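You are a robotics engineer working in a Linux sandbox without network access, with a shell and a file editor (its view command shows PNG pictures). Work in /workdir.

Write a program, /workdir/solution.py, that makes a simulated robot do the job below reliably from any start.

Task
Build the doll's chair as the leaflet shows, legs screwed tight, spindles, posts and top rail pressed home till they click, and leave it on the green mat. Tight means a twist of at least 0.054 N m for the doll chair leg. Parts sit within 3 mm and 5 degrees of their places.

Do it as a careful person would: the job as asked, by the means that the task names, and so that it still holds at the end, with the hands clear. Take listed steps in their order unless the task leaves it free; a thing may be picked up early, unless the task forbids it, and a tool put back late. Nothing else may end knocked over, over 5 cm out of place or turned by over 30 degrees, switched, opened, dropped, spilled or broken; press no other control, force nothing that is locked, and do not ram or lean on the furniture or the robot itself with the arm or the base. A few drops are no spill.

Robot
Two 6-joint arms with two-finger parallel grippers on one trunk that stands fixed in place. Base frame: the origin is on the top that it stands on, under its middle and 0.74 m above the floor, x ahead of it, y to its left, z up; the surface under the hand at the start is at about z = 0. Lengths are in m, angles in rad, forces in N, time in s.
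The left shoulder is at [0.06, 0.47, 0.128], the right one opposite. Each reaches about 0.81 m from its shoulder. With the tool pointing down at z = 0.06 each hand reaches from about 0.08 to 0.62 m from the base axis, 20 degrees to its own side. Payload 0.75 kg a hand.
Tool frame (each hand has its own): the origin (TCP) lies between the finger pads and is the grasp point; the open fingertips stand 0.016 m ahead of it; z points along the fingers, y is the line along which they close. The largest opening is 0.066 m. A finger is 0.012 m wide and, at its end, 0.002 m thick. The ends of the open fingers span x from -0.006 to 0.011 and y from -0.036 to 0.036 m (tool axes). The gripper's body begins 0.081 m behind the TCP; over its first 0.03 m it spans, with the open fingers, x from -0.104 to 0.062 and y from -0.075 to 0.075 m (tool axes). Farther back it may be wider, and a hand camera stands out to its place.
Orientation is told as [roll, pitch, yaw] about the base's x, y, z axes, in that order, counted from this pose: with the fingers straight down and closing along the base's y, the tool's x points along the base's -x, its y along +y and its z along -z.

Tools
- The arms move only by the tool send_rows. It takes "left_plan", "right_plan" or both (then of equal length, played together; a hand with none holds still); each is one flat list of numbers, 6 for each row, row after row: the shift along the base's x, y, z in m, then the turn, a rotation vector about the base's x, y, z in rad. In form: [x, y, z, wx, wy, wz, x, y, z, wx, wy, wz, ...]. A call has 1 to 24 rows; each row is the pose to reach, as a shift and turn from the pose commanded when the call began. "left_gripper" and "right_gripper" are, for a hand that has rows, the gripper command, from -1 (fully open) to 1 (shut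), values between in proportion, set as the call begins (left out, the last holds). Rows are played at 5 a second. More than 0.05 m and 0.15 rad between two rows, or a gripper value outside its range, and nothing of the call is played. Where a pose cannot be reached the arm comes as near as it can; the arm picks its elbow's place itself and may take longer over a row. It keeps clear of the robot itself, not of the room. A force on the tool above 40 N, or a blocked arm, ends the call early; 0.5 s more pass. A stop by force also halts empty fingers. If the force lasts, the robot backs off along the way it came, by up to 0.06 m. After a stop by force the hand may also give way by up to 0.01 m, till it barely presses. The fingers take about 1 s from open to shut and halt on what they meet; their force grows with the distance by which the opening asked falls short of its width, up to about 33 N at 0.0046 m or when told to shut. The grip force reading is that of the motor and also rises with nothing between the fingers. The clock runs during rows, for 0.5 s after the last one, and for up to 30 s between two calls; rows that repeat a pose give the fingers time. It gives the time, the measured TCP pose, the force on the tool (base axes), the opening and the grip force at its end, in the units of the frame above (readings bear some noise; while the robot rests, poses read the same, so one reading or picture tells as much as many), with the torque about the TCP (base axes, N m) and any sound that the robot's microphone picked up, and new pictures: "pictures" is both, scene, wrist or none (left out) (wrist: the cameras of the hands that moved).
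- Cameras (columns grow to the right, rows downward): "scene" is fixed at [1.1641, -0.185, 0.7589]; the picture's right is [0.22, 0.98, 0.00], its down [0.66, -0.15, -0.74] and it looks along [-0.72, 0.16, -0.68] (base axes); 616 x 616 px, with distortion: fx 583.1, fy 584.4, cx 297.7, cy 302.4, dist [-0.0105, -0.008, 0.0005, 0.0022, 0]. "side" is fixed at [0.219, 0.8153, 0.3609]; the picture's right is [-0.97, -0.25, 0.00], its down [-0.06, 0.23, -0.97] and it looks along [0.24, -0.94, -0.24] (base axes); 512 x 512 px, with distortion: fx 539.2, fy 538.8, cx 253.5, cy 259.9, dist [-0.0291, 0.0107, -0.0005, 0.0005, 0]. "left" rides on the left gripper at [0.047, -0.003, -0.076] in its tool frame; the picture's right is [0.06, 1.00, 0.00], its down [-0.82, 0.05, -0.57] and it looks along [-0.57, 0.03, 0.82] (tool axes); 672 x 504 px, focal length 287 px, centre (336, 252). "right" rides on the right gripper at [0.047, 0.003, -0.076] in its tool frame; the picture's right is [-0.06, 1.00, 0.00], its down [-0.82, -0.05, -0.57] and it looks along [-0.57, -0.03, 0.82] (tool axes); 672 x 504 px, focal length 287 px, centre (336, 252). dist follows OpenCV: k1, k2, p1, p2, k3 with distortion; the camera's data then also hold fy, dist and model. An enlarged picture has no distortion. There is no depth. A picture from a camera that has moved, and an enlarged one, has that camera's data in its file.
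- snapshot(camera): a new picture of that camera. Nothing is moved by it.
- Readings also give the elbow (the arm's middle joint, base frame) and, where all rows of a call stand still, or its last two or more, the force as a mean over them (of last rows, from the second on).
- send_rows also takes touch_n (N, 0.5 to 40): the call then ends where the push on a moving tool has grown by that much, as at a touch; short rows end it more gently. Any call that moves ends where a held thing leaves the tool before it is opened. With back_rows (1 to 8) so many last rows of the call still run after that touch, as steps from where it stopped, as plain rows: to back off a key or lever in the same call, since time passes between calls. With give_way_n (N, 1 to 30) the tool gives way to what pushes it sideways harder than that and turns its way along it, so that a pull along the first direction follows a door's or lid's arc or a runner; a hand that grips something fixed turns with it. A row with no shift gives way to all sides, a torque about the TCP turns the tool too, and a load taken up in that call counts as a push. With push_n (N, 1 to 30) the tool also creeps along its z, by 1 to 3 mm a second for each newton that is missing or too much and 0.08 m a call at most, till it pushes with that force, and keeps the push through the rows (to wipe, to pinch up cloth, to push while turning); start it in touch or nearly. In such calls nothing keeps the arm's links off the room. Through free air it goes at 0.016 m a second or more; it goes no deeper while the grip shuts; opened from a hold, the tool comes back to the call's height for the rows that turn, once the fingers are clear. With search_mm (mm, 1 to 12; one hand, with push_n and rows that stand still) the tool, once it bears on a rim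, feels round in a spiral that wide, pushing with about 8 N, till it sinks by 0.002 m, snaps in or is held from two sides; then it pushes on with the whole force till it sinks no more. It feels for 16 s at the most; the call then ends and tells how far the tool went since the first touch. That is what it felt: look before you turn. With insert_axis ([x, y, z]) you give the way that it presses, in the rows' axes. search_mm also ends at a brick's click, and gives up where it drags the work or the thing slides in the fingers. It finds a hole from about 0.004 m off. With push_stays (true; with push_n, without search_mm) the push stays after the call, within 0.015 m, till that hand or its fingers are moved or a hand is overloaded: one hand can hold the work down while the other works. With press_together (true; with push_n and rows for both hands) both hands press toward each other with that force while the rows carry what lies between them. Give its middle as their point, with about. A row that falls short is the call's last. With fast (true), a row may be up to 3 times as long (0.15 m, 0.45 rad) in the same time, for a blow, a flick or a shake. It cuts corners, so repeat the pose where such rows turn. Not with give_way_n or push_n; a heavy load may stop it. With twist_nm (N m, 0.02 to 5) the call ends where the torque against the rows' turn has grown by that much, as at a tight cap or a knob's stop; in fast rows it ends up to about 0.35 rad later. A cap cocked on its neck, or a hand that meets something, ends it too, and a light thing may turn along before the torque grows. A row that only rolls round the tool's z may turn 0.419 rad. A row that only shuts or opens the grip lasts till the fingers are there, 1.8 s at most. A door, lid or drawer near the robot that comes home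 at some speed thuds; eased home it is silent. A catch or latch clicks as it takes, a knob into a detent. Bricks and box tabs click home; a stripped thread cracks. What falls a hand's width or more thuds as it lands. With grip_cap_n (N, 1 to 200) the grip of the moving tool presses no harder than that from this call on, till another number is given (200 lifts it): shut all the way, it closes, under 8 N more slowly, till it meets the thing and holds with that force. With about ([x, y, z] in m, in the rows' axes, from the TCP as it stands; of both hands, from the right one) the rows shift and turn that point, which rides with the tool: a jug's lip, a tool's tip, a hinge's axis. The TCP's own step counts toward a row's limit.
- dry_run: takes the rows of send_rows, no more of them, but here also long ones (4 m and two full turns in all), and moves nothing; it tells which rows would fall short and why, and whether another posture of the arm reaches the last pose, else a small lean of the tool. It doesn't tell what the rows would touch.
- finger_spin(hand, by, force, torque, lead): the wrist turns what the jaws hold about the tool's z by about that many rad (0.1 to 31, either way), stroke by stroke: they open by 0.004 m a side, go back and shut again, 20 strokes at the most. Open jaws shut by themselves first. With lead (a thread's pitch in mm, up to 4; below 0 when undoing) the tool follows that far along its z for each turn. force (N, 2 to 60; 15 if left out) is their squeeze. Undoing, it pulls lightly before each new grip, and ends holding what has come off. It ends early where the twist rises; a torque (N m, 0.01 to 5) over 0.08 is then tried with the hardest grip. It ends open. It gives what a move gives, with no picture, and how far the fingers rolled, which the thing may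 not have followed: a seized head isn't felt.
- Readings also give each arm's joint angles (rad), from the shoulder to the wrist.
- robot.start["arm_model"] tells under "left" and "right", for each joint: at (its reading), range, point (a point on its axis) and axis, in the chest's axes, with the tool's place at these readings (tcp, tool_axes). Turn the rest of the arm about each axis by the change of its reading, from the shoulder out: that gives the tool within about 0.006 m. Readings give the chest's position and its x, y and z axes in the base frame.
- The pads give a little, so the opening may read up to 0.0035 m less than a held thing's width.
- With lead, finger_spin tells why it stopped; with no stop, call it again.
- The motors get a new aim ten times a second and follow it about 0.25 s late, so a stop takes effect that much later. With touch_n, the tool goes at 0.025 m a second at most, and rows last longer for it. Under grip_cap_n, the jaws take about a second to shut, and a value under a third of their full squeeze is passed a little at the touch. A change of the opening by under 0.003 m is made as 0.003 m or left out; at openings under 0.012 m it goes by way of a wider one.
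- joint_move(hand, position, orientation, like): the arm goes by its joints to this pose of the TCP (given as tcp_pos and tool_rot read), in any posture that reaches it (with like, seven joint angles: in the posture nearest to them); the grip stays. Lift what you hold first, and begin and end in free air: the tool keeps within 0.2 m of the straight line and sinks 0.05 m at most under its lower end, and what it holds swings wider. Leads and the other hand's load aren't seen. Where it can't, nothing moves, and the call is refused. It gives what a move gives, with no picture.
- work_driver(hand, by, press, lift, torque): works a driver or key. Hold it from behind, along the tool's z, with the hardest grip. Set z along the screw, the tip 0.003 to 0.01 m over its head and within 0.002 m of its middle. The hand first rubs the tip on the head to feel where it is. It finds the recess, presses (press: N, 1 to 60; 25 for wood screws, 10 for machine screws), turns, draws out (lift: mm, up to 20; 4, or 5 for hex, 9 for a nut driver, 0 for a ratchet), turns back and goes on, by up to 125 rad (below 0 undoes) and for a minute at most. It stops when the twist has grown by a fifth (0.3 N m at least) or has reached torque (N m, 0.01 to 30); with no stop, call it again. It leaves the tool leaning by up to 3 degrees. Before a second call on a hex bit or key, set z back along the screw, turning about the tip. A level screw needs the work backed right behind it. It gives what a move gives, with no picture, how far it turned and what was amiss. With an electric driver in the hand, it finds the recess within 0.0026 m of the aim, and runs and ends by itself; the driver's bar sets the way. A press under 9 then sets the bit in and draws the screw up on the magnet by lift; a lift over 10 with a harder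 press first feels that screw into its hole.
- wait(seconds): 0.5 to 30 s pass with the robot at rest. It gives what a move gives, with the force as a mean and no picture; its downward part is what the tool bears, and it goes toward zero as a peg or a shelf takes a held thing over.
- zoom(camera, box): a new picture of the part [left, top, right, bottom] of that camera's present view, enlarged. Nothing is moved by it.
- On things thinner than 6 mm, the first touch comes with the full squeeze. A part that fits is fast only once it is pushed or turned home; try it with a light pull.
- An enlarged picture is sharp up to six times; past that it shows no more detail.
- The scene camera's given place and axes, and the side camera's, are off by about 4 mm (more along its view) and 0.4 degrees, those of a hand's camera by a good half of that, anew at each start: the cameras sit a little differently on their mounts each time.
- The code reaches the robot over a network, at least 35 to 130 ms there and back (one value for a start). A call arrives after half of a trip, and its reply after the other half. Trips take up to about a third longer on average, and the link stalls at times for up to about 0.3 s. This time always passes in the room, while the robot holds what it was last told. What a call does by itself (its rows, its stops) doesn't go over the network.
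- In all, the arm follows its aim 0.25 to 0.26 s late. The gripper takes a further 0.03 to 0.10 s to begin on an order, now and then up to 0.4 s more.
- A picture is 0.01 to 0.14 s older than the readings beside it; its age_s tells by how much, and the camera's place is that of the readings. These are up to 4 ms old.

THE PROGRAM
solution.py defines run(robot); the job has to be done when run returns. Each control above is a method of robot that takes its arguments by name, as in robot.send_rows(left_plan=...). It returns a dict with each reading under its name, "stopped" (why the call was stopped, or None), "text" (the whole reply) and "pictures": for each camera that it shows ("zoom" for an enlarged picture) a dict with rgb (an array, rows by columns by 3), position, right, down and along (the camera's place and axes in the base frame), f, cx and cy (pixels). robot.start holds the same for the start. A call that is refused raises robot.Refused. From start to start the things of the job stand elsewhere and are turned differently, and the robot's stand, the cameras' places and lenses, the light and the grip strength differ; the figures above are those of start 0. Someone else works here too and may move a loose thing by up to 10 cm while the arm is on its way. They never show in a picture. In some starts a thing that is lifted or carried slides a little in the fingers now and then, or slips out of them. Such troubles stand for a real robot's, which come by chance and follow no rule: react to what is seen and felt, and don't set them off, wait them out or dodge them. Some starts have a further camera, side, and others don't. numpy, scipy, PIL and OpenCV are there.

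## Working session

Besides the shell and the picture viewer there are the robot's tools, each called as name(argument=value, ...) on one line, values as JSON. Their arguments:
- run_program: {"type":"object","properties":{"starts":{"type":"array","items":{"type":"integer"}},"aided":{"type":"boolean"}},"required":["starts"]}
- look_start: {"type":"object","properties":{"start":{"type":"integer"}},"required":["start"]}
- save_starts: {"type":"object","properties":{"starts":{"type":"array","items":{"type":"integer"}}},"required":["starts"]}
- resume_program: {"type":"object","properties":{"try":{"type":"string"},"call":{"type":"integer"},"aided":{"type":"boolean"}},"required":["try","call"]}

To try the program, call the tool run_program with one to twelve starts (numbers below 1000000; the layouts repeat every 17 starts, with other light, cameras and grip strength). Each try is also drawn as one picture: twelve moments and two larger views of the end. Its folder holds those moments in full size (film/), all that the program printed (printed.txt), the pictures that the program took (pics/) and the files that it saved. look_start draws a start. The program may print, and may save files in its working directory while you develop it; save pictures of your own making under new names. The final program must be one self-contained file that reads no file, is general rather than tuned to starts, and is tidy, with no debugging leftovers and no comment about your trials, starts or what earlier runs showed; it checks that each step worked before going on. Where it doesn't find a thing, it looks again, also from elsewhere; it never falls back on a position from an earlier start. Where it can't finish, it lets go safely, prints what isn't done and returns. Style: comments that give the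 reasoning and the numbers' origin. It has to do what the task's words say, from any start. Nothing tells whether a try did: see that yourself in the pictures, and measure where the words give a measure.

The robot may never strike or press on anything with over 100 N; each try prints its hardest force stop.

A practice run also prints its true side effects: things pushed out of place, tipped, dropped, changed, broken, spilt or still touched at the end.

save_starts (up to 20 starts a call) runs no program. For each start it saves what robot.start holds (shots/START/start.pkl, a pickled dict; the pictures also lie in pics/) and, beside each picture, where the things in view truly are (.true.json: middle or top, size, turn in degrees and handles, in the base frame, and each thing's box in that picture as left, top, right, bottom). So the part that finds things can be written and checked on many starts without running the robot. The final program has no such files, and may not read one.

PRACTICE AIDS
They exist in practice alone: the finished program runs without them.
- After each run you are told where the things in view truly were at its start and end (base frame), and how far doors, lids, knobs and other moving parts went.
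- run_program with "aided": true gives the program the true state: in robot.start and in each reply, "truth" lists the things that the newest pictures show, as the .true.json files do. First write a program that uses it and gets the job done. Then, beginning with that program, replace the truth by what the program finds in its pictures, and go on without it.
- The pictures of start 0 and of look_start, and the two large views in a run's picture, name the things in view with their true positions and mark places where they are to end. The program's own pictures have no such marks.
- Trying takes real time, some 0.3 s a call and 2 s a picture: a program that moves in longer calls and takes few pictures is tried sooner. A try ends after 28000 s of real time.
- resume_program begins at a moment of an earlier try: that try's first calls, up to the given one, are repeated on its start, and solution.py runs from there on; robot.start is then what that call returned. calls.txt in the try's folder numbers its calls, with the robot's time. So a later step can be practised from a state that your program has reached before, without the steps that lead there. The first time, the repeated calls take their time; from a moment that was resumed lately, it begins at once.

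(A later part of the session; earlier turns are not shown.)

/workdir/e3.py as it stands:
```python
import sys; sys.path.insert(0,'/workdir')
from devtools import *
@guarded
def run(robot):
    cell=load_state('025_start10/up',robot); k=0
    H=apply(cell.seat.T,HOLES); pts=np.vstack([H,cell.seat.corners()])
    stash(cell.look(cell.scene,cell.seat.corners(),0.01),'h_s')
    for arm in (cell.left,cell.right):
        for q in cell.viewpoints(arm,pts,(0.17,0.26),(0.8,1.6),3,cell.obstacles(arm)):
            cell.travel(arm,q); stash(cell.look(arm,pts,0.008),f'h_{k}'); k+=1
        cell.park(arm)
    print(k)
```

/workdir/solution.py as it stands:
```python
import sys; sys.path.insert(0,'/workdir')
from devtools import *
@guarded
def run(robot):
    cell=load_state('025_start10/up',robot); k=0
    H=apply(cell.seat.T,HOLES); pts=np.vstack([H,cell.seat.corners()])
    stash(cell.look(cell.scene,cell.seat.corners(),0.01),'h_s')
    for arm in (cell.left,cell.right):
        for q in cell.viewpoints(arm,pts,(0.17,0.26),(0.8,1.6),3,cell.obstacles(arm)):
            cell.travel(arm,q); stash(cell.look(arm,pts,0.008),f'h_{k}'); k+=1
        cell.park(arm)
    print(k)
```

resume_program(try="025_start10", call=667, aided=true)

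```text
start 10: the program ran to its end; ended at 1009 s after 3 calls; force stops 0; side effects: none; picture: runs/026_start10/film.png
truly, at the start (base frame, m): green mat top [0.485, -0.085, 0.005], turned -157.0 degrees; doll chair seat middle [0.485, -0.085, 0.016], turned -157.0 degrees; doll chair leg middle [0.776, -0.278, 0.074], turned 145.0 degrees; doll chair leg middle [0.702, -0.227, 0.074], turned 145.0 degrees; doll chair leg middle [0.734, -0.34, 0.074], turned 145.0 degrees; doll chair leg middle [0.66, -0.288, 0.074], turned 145.0 degrees; corner post middle [0.293, 0.046, 0.069], turned 135.0 degrees; thin spindle middle [0.368, 0.099, 0.069], turned 135.0 degrees; thin spindle middle [0.332, 0.134, 0.069], turned 135.0 degrees; thin spindle middle [0.251, 0.088, 0.069], turned 135.0 degrees; thin spindle middle [0.297, 0.17, 0.069], turned 135.0 degrees; thin spindle middle [0.262, 0.205, 0.069], turned 135.0 degrees; corner post middle [0.209, 0.131, 0.069], turned 135.0 degrees; top rail middle [0.632, -0.381, 0.021], turned 122.0 degrees; leaflet middle [0.226, -0.294, 0.133], turned 137.0 degrees; spindle tray middle [0.265, 0.102, 0.008], turned 135.0 degrees
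truly, at the end (base frame, m): green mat top [0.484, -0.085, 0.005], turned -157.0 degrees; doll chair seat middle [0.485, -0.075, 0.141], turned 89.0 degrees; doll chair leg middle [0.532, -0.134, 0.071], turned -24.0 degrees; doll chair leg middle [0.444, -0.127, 0.071], turned -41.0 degrees; doll chair leg middle [0.446, -0.023, 0.071], turned -107.0 degrees; doll chair leg middle [0.534, -0.018, 0.071], turned -172.0 degrees; corner post middle [0.293, 0.046, 0.069], turned 135.0 degrees; thin spindle middle [0.368, 0.099, 0.069], turned 135.0 degrees; thin spindle middle [0.332, 0.134, 0.069], turned 135.0 degrees; thin spindle middle [0.251, 0.088, 0.069], turned 135.0 degrees; thin spindle middle [0.297, 0.17, 0.069], turned 135.0 degrees; thin spindle middle [0.262, 0.205, 0.069], turned 135.0 degrees; corner post middle [0.209, 0.131, 0.069], turned 135.0 degrees; top rail middle [0.598, -0.39, 0.021], turned 122.0 degrees; leaflet middle [0.226, -0.294, 0.133], turned 137.0 degrees; leg tray middle [0.656, -0.332, 0.008], turned 145.0 degrees
0
```

```bash
cd /workdir && sed -i 's/cell.viewpoints(arm,pts,(0.17,0.26),(0.8,1.6),3,cell.obstacles(arm))/cell.viewpoints(arm,H,(0.17,0.3),(0.6,1.6),40,cell.obstacles(arm))[:3]/' e3.py && cp e3.py solution.py
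```

```text
(no output)
```

resume_program(try="025_start10", call=667, aided=true)

```text
start 10: the program ran to its end; ended at 1049 s after 18 calls; force stops 0; side effects: none; picture: runs/027_start10/film.png
truly, at the start (base frame, m): green mat top [0.485, -0.085, 0.005], turned -157.0 degrees; doll chair seat middle [0.485, -0.085, 0.016], turned -157.0 degrees; doll chair leg middle [0.776, -0.278, 0.074], turned 145.0 degrees; doll chair leg middle [0.702, -0.227, 0.074], turned 145.0 degrees; doll chair leg middle [0.734, -0.34, 0.074], turned 145.0 degrees; doll chair leg middle [0.66, -0.288, 0.074], turned 145.0 degrees; corner post middle [0.293, 0.046, 0.069], turned 135.0 degrees; thin spindle middle [0.368, 0.099, 0.069], turned 135.0 degrees; thin spindle middle [0.332, 0.134, 0.069], turned 135.0 degrees; thin spindle middle [0.251, 0.088, 0.069], turned 135.0 degrees; thin spindle middle [0.297, 0.17, 0.069], turned 135.0 degrees; thin spindle middle [0.262, 0.205, 0.069], turned 135.0 degrees; corner post middle [0.209, 0.131, 0.069], turned 135.0 degrees; top rail middle [0.632, -0.381, 0.021], turned 122.0 degrees; leaflet middle [0.226, -0.294, 0.133], turned 137.0 degrees; spindle tray middle [0.265, 0.102, 0.008], turned 135.0 degrees
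truly, at the end (base frame, m): green mat top [0.484, -0.085, 0.005], turned -157.0 degrees; doll chair seat middle [0.485, -0.075, 0.141], turned 89.0 degrees; doll chair leg middle [0.532, -0.134, 0.071], turned -24.0 degrees; doll chair leg middle [0.444, -0.127, 0.071], turned -41.0 degrees; doll chair leg middle [0.446, -0.023, 0.071], turned -107.0 degrees; doll chair leg middle [0.534, -0.018, 0.071], turned -172.0 degrees; corner post middle [0.293, 0.046, 0.069], turned 135.0 degrees; thin spindle middle [0.368, 0.099, 0.069], turned 135.0 degrees; thin spindle middle [0.332, 0.134, 0.069], turned 135.0 degrees; thin spindle middle [0.251, 0.088, 0.069], turned 135.0 degrees; thin spindle middle [0.297, 0.17, 0.069], turned 135.0 degrees; thin spindle middle [0.262, 0.205, 0.069], turned 135.0 degrees; corner post middle [0.209, 0.131, 0.069], turned 135.0 degrees; top rail middle [0.598, -0.39, 0.021], turned 122.0 degrees; leaflet middle [0.226, -0.294, 0.133], turned 137.0 degrees; leg tray middle [0.656, -0.332, 0.008], turned 145.0 degrees
6
```

```bash
cd /workdir; ls; wc -l src/*.py
```

```text
__pycache__
build.py
cam.py
devtools.py
e1.py
e2.py
e3.py
kin.py
lib.py
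mont.py
old
pics
plot.py
runs
shots
solution.py
src
start0
t1.py
t2.py
topview.py
view
  139 src/a_geom.py
  115 src/b_arm.py
  244 src/c_move.py
  134 src/d_view.py
  107 src/e_fit.py
  139 src/f_parts.py
   60 src/g_survey.py
  176 src/i_cell.py
  151 src/j_skills.py
  119 src/j_work.py
  193 src/k_job.py
 1577 total
```

```bash
cd /workdir; cat src/a_geom.py src/b_arm.py src/c_move.py
```

```text
import collections
import copy
import functools
import itertools

import cv2
import numpy as np
from scipy.optimize import least_squares
from scipy.spatial.transform import Rotation

EX, EY, EZ = np.eye(3)
DOWN = np.diag([-1.0, 1.0, -1.0])  # tool axes at roll = pitch = yaw = 0


class Trouble(Exception):
    """A step could not be done or did not pass its check."""


# ---------------------------------------------------------------- geometry

def unit(v):
    v = np.asarray(v, float)
    return v / np.maximum(np.linalg.norm(v, axis=-1, keepdims=True), 1e-12)


def norm(v):
    return float(np.linalg.norm(v))


def wrap(angle):
    return (angle + np.pi) % (2 * np.pi) - np.pi


def rot(vector):
    return cv2.Rodrigues(np.array(vector, float).reshape(3))[0]


def rotvec(matrix):
    return Rotation.from_matrix(matrix).as_rotvec()


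def pose(position=(0, 0, 0), axes=None):
    T = np.zeros(np.shape(position)[:-1] + (4, 4)) + np.eye(4)
    T[..., :3, 3] = position
    if axes is not None:
        T[..., :3, :3] = axes
    return T


def inv(T):
    return pose(-T[:3, :3].T @ T[:3, 3], T[:3, :3].T)


def apply(T, points):
    return np.asarray(points, float) @ T[:3, :3].T + T[:3, 3]


def shifted(T, shift):
    return pose(T[:3, 3] + shift, T[:3, :3])


def turned(T, vector, about):
    """T turned by a rotation vector about a point, both in base axes."""
    R = rot(vector)
    return pose(about + R @ (T[:3, 3] - about), R @ T[:3, :3])


def difference(A, B):
    """Shift and turn (base axes) that lead from pose B to pose A."""
    return np.r_[A[:3, 3] - B[:3, 3], rotvec(A[:3, :3] @ B[:3, :3].T)]


def stepped(T, step):
    return pose(T[:3, 3] + step[:3], rot(step[3:]) @ T[:3, :3])


def between(a, b):
    """Rotation vector of the shortest turn from direction a to direction b."""
    axis = np.cross(a, b)
    return unit(axis) * np.arctan2(norm(axis), np.dot(a, b))


def heading(v):
    return float(np.arctan2(v[1], v[0]))


def level(angle):
    return np.array([np.cos(angle), np.sin(angle), 0.0])


def tool_axes(towards, tilt=0.0, roll=0.0):
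    """Fingers leaning by tilt from straight down to the heading; they close level at roll 0."""
    return rot(EZ * towards) @ rot(-EY * tilt) @ DOWN @ rot(EZ * roll)


def turns(angles, axis):
    """Stack of rotation matrices about base axis 1 (y) or 2 (z)."""
    i, j = (2, 0) if axis == 1 else (0, 1)
    R = np.zeros(np.shape(angles) + (3, 3))
    R[..., axis, axis] = 1
    R[..., i, i] = R[..., j, j] = np.cos(angles)
    R[..., j, i] = np.sin(angles)
    R[..., i, j] = -np.sin(angles)
    return R


# ---------------------------------------------------------------- obstacles
# Each obstacle is a function from points (..., 3) to their distance from it.

def capsule(a, b, radius):
    a, b = np.array(a, float), np.array(b, float)

    def distance(p):
        t = np.clip((p - a) @ (b - a) / max(np.dot(b - a, b - a), 1e-12), 0, 1)
        return np.linalg.norm(p - a - t[..., None] * (b - a), axis=-1) - radius
    return distance


def block(T, size):
    back, half = inv(T), np.array(size) / 2

    def distance(p):
        d = np.abs(apply(back, p)) - half
        return np.linalg.norm(np.maximum(d, 0), axis=-1) + np.minimum(d.max(-1), 0)
    return distance


def balls(rows):
    centres, radii = rows[:, :3], rows[:, 3]

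    def distance(p):
        square = (p * p).sum(-1)[..., None] - 2 * p @ centres.T + (centres * centres).sum(-1)
        return (np.sqrt(np.maximum(square, 0)) - radii).min(-1)
    return distance


def beads(a, b, radius, count):
    """Rows of x, y, z, radius along a line."""
    return np.c_[np.linspace(a, b, count), np.full(count, radius)]


# ---------------------------------------------------------------- the arms

JOINTS = [0, 1, 3, 4, 5, 6]  # the third of the seven readings is a dummy
ELBOW_OFFSET = 0.0596        # the elbow stands this far ahead of the upper arm's line


# Balls that fill the links and the hand, each in its own frame; the outlines are from side views.
UPPER_ARM = np.vstack([beads((0, 0, 0.1), (0, 0, 0.25), 0.031, 9), [(0.03, 0, 0.295, 0.048), (0.06, 0, 0.3, 0.033)]])
FOREARM = np.vstack([beads((0, 0, 0.03), (0, 0, 0.15), 0.026, 6), beads((0, 0, 0.18), (0, 0, 0.27), 0.036, 4)])
PALM = np.vstack([beads((0, -0.056, -0.093), (0, 0.056, -0.093), 0.028, 5),          # finger rail
                  beads((0, 0, -0.125), (0, 0, -0.2), 0.036, 3),                     # wrist
                  beads((-0.09, -0.008, -0.117), (-0.09, 0.008, -0.117), 0.033, 2),  # block on a stalk
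                  [(-0.048, 0, -0.12, 0.018), (0.047, 0, -0.08, 0.016)]])            # stalk, camera
FINGERTIP = 0.016


def finger_balls(opening):
    sections = ((0.011, 0.003, 0.002, 0.003), (0.0, 0.006, 0.005, 0.005), (-0.014, 0.01, 0.01, 0.008),
                (-0.032, 0.013, 0.016, 0.012), (-0.056, 0.013, 0.017, 0.013))
    return np.array([(i * x, j * (opening / 2 + out), z, radius)
                     for z, x, out, radius in sections for i in (-1, 1) for j in (-1, 1)])


@functools.cache
def finger_skin(opening):
    """Points on the two wedges, close enough together that no rod passes between them."""
    points = []
    for back in np.arange(0, 0.07, 0.005):
        half, thick = min(0.006 + 0.34 * back, 0.025), min(0.002 + 0.49 * back, 0.027)
        across, out = (np.linspace(0, 1, int(size / 0.006) + 2) for size in (2 * half, thick))
        rim = [(u, v) for u in across for v in out if u in (0, 1) or v in (0, 1)]
        points += [(half * (2 * u - 1), j * (opening / 2 + thick * v), FINGERTIP - back) for u, v in rim for j in (-1, 1)]
    return np.array(points)


class Kinematics:
    """Closed-form model of one arm. Joint vectors are [heading, shoulder, elbow, forearm roll,
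    wrist pitch, wrist roll], the left arm's mirrored readings turned to the right arm's signs."""

    def __init__(self, start, side):
        model = start["arm_model"][side]
        points = np.array(model["point"]) + start["chest position"]
        self.signs = np.array([-1, 1, 1, -1, 1, -1]) if side == "left" else np.ones(6)
        self.shoulder, self.stand, self.zeros = points[1], np.eye(3), np.zeros(6)
        self.upper = norm(points[3] - points[1])
        self.fore = norm(points[5] - points[3])
        self.hand = norm(np.add(model["tcp"], start["chest position"]) - points[5])
        self.bend = np.arcsin(ELBOW_OFFSET / self.upper)
        limits = np.sort(np.array(model["range"])[JOINTS] * self.signs[:, None], axis=1)
        self.low, self.high = limits[:, 0] + 0.06, limits[:, 1] - 0.06
        # Nearly stretched, the elbow has to swing widely for a millimetre of reach.
        self.low[2] = self.bend + 0.22
        self.low[4] = 0.2  # a straight wrist is singular

    def frames(self, q):
        """Axes of the upper arm, forearm and tool and places of elbow, wrist and TCP."""
        q = np.asarray(q, float) + self.zeros
        waist = self.stand @ turns(q[..., 0], 2)
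        upper = waist @ turns(q[..., 1], 1)
        fore = waist @ turns(q[..., 1] + q[..., 2], 1)
        tool = fore @ turns(q[..., 3], 2) @ turns(q[..., 4], 1) @ turns(q[..., 5], 2)
        elbow = self.shoulder + upper @ (self.upper * np.array([np.sin(self.bend), 0, np.cos(self.bend)]))
        wrist = elbow + self.fore * fore[..., 2]
        return upper, fore, tool, elbow, wrist, wrist + self.hand * tool[..., 2]

    def forward(self, q):
        _, _, tool, _, _, tcp = self.frames(q)
        return pose(tcp, tool)

    def jacobian(self, q, point):
        """Shift of a point that rides with the tool, and the tool's turn, for each joint (6 x 6)."""
        upper, fore, tool, elbow, wrist, _ = self.frames(q)
        pitch = fore @ turns(q[3] + self.zeros[3], 2)
        axes = np.array([self.stand[:, 2], upper[:, 1], fore[:, 1], fore[:, 2], pitch[:, 1], tool[:, 2]])
        levers = point - np.array([self.shoulder, self.shoulder, elbow, wrist, wrist, wrist])
        return np.c_[np.cross(axes, levers), axes].T

    def solutions(self, T):
        """Both wrist postures (elbow up) for a tool pose, limits not checked."""
        wrist = (T[:3, 3] - self.hand * T[:3, 2] - self.shoulder) @ self.stand
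        reach = norm(wrist)
        cosine = (reach ** 2 - self.upper ** 2 - self.fore ** 2) / (2 * self.upper * self.fore)
        if abs(cosine) > 1:
            return []
        fold = np.arccos(cosine)
        lean = np.arccos(wrist[2] / reach) - np.arctan2(self.fore * np.sin(fold), self.upper + self.fore * cosine)
        arm = [heading(wrist), lean - self.bend, fold + self.bend]
        W = (self.stand @ turns(arm[0], 2) @ turns(lean + fold, 1)).T @ T[:3, :3]
        roll, spin = np.arctan2(W[1, 2], W[0, 2]), np.arctan2(W[2, 1], -W[2, 0])
        pitch = np.arccos(np.clip(W[2, 2], -1, 1))
        return [wrap(np.array(arm + hand) - self.zeros)
                for hand in ([roll, pitch, spin], [roll + np.pi, -pitch, spin + np.pi])]

    def inverse(self, T, near):
        """The posture for a tool pose that continues from near, or None."""
        found = self.solutions(T)
        return min(found, key=lambda q: norm(q - near)) if found else None

    def room(self, q):
        """How far the joints are from their limits."""
        return min(np.min(q - self.low), np.min(self.high - q))

    def posture(self, T):
        """The working posture (wrist bent down) for a tool pose, or None."""
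        found = self.solutions(T)
        return found[0] if found and self.room(found[0]) > 0 else None

    def body(self, q, tool_balls):
        """Centres (..., n, 3) and radii (n) of balls that fill the arm and its hand."""
        upper, fore, tool, elbow, _, tcp = self.frames(q)
        links = ((upper, self.shoulder, UPPER_ARM), (fore, elbow, FOREARM), (tool, tcp, tool_balls))
        centres = [np.asarray(at)[..., None, :] + b[:, :3] @ np.swapaxes(R, -1, -2) for R, at, b in links]
        return np.concatenate(centres, axis=-2), np.concatenate([b[:, 3] for _, _, b in links])


STICKY = np.array([0, 1, 1, 0, 0, 0], bool)  # shoulder and elbow have a wide friction band
STIFFNESS = np.array([150, 300, 300, 55, 55, 10])  # N m / rad, from pressing on the table


class Arm(Kinematics):
    """One arm with its camera. Its poses are the true ones, as far as they are calibrated;
    self.motors is the model by which the robot reads and commands."""

    # Spread of the errors: joint zeros, the foot's place and lean, the camera's place and axes.
    SPREAD = np.r_[0.015, 0.01, 0.01, [0.05] * 3, [0.005] * 3, [0.008] * 2, [0.002] * 3, [0.003] * 3]

    def __init__(self, cell, side):
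        start = cell.robot.start
        super().__init__(start, side)
        self.cell, self.name, self.motors = cell, side, Kinematics(start, side)
        self.read(start)
        self.given_mount = inv(self.motors.forward(self.q)) @ camera_pose(start["pictures"][side])
        self.correct(np.zeros(len(self.SPREAD)))
        self.lens = Picture(start["pictures"][side], self)
        self.aim = None               # commanded joints
        self.way = np.ones(6)         # the way each joint last moved
        self.bias = np.zeros((2, 6))  # lag beyond the model's, moving down and up
        self.unloaded = self.bias

    def correct(self, errors):
        self.errors = errors
        self.zeros, self.shoulder = errors[:6], self.motors.shoulder + errors[6:9]
        self.stand = rot([errors[9], errors[10], 0])
        self.mount = self.given_mount @ stepped(np.eye(4), errors[11:])

    def stance(self, given):
        """The posture in which a picture with that given camera pose was taken."""
        q = self.motors.inverse(given @ inv(self.given_mount), self.q)
        return self.q if q is None or np.abs(q - self.q).max() > 0.03 else q

    def camera(self, q=None):
        return self.forward(self.q if q is None else q) @ self.mount

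    def read(self, reply):
        side = self.name
        if side + "_tcp_pos" not in reply:
            return
        axes = Rotation.from_euler("xyz", reply[side + "_tool_rot"]).as_matrix() @ DOWN
        coarse = np.array(reply[side + "_joint angles"])[JOINTS] * self.signs
        fine = self.motors.inverse(pose(reply[side + "_tcp_pos"], axes), coarse)
        # The joint readings come in steps of 1.5 mrad; the tool's pose is read more finely.
        self.q = fine if fine is not None and np.abs(fine - coarse).max() < 0.03 else coarse
        self.opening = reply[side + "_gripper_width"]
        self.squeeze = reply[side + "_grasp_force"]
        self.force = np.array(reply[side + "_contact_force"])
        self.twist = float(np.dot(reply[side + "_wrist_torque"], axes[:, 2]))

    @property
    def T(self):
        return self.forward(self.q)

    @property
    def hand_balls(self):
        """Balls of the hand and of what it holds (tool frame)."""
        back = inv(self.T)
        load = [part.balls(back @ part.T) for part in self.cell.parts if part.rides_with(self)]
        return np.vstack([PALM, finger_balls(self.opening)] + load)

    def lag(self, q, way):
        """How far the joints rest from their aim: they sag under gravity, and friction holds them
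        back by a band that grows with the load (figures from moving each joint to and fro)."""
        _, fore, tool, _, wrist, _ = self.frames(q)
        reach = norm((wrist - self.shoulder)[:2])
        hand = -self.jacobian(q, wrist + tool[:, 2])[2, 3:5]
        sag = np.r_[0, 0.038 * reach, 0.009 * norm(fore[:2, 2]), 0.01 * hand, 0]
        band = np.r_[0.001, 0.028 * reach, 0.007, 0, 0, 0]
        return sag - band * way + self.bias[(way > 0).astype(int), range(6)]

    def swing(self, q):
        """Go by the joints; this also fixes the commanded pose anew."""
        T = self.motors.forward(q)
        like = np.insert(q * self.signs, 2, 0.0)
        self.cell.call("joint_move", hand=self.name, position=T[:3, 3].tolist(), like=like.tolist(),
                       orientation=Rotation.from_matrix(T[:3, :3] @ DOWN).as_euler("xyz").tolist())
        self.aim = np.array(q)

    def command(self, aims, **options):
        """Send commanded postures as rows, 24 to a call, with more between those too far apart."""
        rows = [self.aim]
        for aim in aims:
            step = difference(self.motors.forward(aim), self.motors.forward(rows[-1]))
            count = int(max(norm(step[:3]) / 0.045, norm(step[3:]) / 0.135)) + 1
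            rows += list(np.linspace(rows[-1], aim, count + 1)[1:])
        for first in range(1, len(rows), 24):
            start, part = self.motors.forward(self.aim), rows[first:first + 24]
            plan = np.concatenate([difference(self.motors.forward(q), start) for q in part])
            reply = self.send(plan, part[-1], **options)
        return reply

    def send(self, plan, aim, **options):
        reply = self.cell.call("send_rows", **{self.name + "_plan": plan.tolist()}, **options)
        self.aim = self.q if reply["stopped"] else aim  # a stop makes the measured pose the commanded one
        if reply["stopped"]:
            raise Trouble(f"the {self.name} arm {reply['stopped']}")
        return reply

    def follow(self, postures, free=True, **options):
        """Pass through postures, commanding ahead of them by the lag that each joint will have.
        After a move through free air the lag that is left improves the model."""
        aims, last = [], self.q
        for q in postures:
            moved = np.abs(q - last) > 0.0007
            self.way = np.where(moved, np.sign(q - last), self.way)
            last = np.where(moved, q, last)
            aims.append(q - self.lag(q, self.way))
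        if free:
            # The robot ignores steps under about 1 mm and 5 mrad. A last step that stays inside
            # the shoulder's friction band moves nothing, but makes it take up the exact aim.
            aims += [aims[-1] - [0, 0.008 * self.way[1], 0, 0, 0, 0], aims[-1]]
        reply = self.command(aims, **options)
        if free:
            left = self.q - self.aim - self.lag(self.q, self.way)
            self.bias[(self.way > 0).astype(int), range(6)] += left * STICKY
            self.bias += left * [0.6, 0, 0, 0.4, 0.4, 0.4]  # these scatter by 2 mrad: average them
        return reply

    def settle(self, T, point=(0, 0, 0), tolerance=0.0006, tries=12):
        """Correct until a point of the tool frame is where the pose T has it; gives the level miss."""
        for attempt in range(tries + 1):
            at = apply(self.T, point)
            miss = np.r_[apply(T, point) - at, difference(T, self.T)[3:]]
            near = abs(miss[2]) < 2 * tolerance and norm(miss[3:]) < 0.012
            if attempt == tries or near and norm(miss[:2]) < tolerance:
                return norm(miss[:2])
            # The last bit is left to the joints that do not stick.
            used = ~STICKY if near and norm(miss[:2]) < 0.002 else np.ones(6, bool)
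            weights = np.array([1, 1, 0.3, 0.04, 0.04, 0.04])
            step = np.linalg.lstsq(self.jacobian(self.q, at) * used * weights[:, None], miss * weights, rcond=1e-4)[0]
            self.follow([self.q + step])

    def relax(self):
        """Aim at the middle of the friction bands: from their edges the joints creep by up to 10 mm."""
        middle = (self.lag(self.q, np.ones(6)) + self.lag(self.q, -np.ones(6))) / 2
        self.command([np.where(STICKY, self.q - middle, self.aim)])

    def jaws(self, opening, force=200):
        """Options of a move that opens the fingers to a width, or shuts them (0) with a force."""
        return {self.name + "_gripper": float(np.clip(1 - opening / 0.033, -1, 1)), "grip_cap_n": force}

    def grip(self, opening, force=200, rows=4):
        return self.command([self.aim] * rows, **self.jaws(opening, force))

    def lean(self, point, force):
        """Change of the aim at which the springy joints push with a force at a point."""
        return self.jacobian(self.q, point)[:3].T @ force / STIFFNESS

    def roll(self, angle):
        """Turn the wrist's last joint alone, which may go 0.419 rad a row."""
        count, axis = int(abs(angle) / 0.41) + 1, self.motors.forward(self.aim)[:3, 2]
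        plan = np.concatenate([np.r_[0, 0, 0, axis * angle * (i + 1) / count] for i in range(count)])
        self.send(plan, self.aim + np.eye(6)[5] * angle)

    def spaced(self, corners, speed=1.0):
        """Postures along a path through corners, eased at both ends and inside a row's limits."""
        fine = np.vstack([np.linspace(a, b, 20, endpoint=False) for a, b in zip(corners, corners[1:])] + [corners[-1]])
        _, _, tool, _, _, tcp = self.frames(fine)
        cost = np.max([np.linalg.norm(np.diff(tcp, axis=0), axis=1) / 0.03,
                       np.linalg.norm(np.diff(tool, axis=0), axis=(1, 2)) / np.sqrt(2) / 0.095,
                       np.abs(np.diff(fine, axis=0)).max(1) / 0.12], axis=0)
        run = np.r_[0, np.cumsum(cost + 1e-9)]
        t = np.linspace(0, 1, int(np.ceil(run[-1] / speed)) + 1)[1:]
        at = (t - 0.45 * np.sin(2 * np.pi * t) / (2 * np.pi)) * run[-1]
        return list(np.stack([np.interp(at, run, fine[:, j]) for j in range(6)], axis=1))

    def straight(self, A, B, near, step=0.005):
        """Postures on the straight way from pose A (left out) to pose B, or None if out of reach."""
        gap, postures = difference(B, A), []
        count = int(max(norm(gap[:3]), 0.2 * norm(gap[3:])) / step) + 1
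        for share in np.linspace(0, 1, count + 1)[1:]:
            q = self.inverse(stepped(A, share * gap), near)
            if q is None or self.room(q) < -0.05 or np.abs(q - near).max() > 0.5:
                return None
            postures.append(q)
            near = q
        return postures

    def glide(self, poses, step=0.005, **options):
        """Go straight to a tool pose, or through several, by that step a row."""
        postures, last = [self.q], self.T
        for T in np.reshape(poses, (-1, 4, 4)):
            more, last = self.straight(last, T, postures[-1], step), T
            if more is None:
                raise Trouble(f"the {self.name} arm cannot reach that far")
            postures += more
        return self.follow(postures[1:], **options)

    def clearance(self, q, obstacles, hand):
        """Least gap between the obstacles and the arm at postures q (..., 6), with those hand balls."""
        centres, radii = self.body(q, hand)
        return np.min([(distance(centres) - radii).min(-1) for distance in obstacles], axis=0)

    def balls(self, q=None):
        return np.column_stack(self.body(self.q if q is None else q, self.hand_balls))

    def rate(self, poses, obstacles, opening):
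        """How well the arm can take tool poses in turn: 1 with ample room, 0 or less if not at all."""
        postures = []
        for T in poses:
            postures.append(self.posture(T))
            if postures[-1] is None or np.abs(postures[-1] - postures[max(len(postures) - 2, 0)]).max() > 1:
                return -9.0
        gap = self.clearance(np.array(postures), obstacles, PALM).min() / 0.03
        if gap > 0:
            skin = np.vstack([apply(T, finger_skin(opening)) for T in poses])
            gap = min(gap, min(distance(skin).min() for distance in obstacles) / 0.008, 1)
        return gap * (0.5 + 0.5 * min(min(self.room(q) for q in postures) / 0.4, 1))

    def route(self, start, goal, obstacles, margin=0.03):
        """Corners of a joint path that keeps the margin, or as much of it as its ends have."""
        hand = self.hand_balls
        ends = self.clearance(np.array([start, goal]), obstacles, hand)

        def free(a, b):
            q = np.linspace(a, b, int(np.abs(b - a).max() / 0.04) + 3)
            away = np.abs(q[:, None] - np.array([start, goal])).max(-1)
            needed = np.minimum(margin, (ends - 0.002 + 0.04 * away).min(-1))
            return np.all(self.clearance(q, obstacles, hand) >= needed)

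        if free(start, goal):
            return [start, goal]
        draw = np.random.default_rng(0)
        trees = [[([start], 0.0)], [([goal], 0.0)]]
        for spread in np.linspace(0.15, 1.0, 500):
            via = start + (goal - start) * draw.uniform(-0.1, 1.1, 6) + spread * draw.normal(size=6) * [0.4, 0.5, 0.5, 0.5, 0.5, 0.5]
            via = np.clip(via, self.low, self.high)
            if self.clearance(via, obstacles, hand) < margin:
                continue
            joined = []
            for tree in trees:
                for path, cost in sorted(tree, key=lambda b: b[1] + norm(b[0][-1] - via))[:3]:
                    if free(path[-1], via):
                        tree.append((path + [via], cost + norm(path[-1] - via)))
                        joined.append(path + [via])
                        break
            if len(joined) == 2:
                return joined[0] + joined[1][-2::-1]
        raise Trouble(f"no free way for the {self.name} arm")
```

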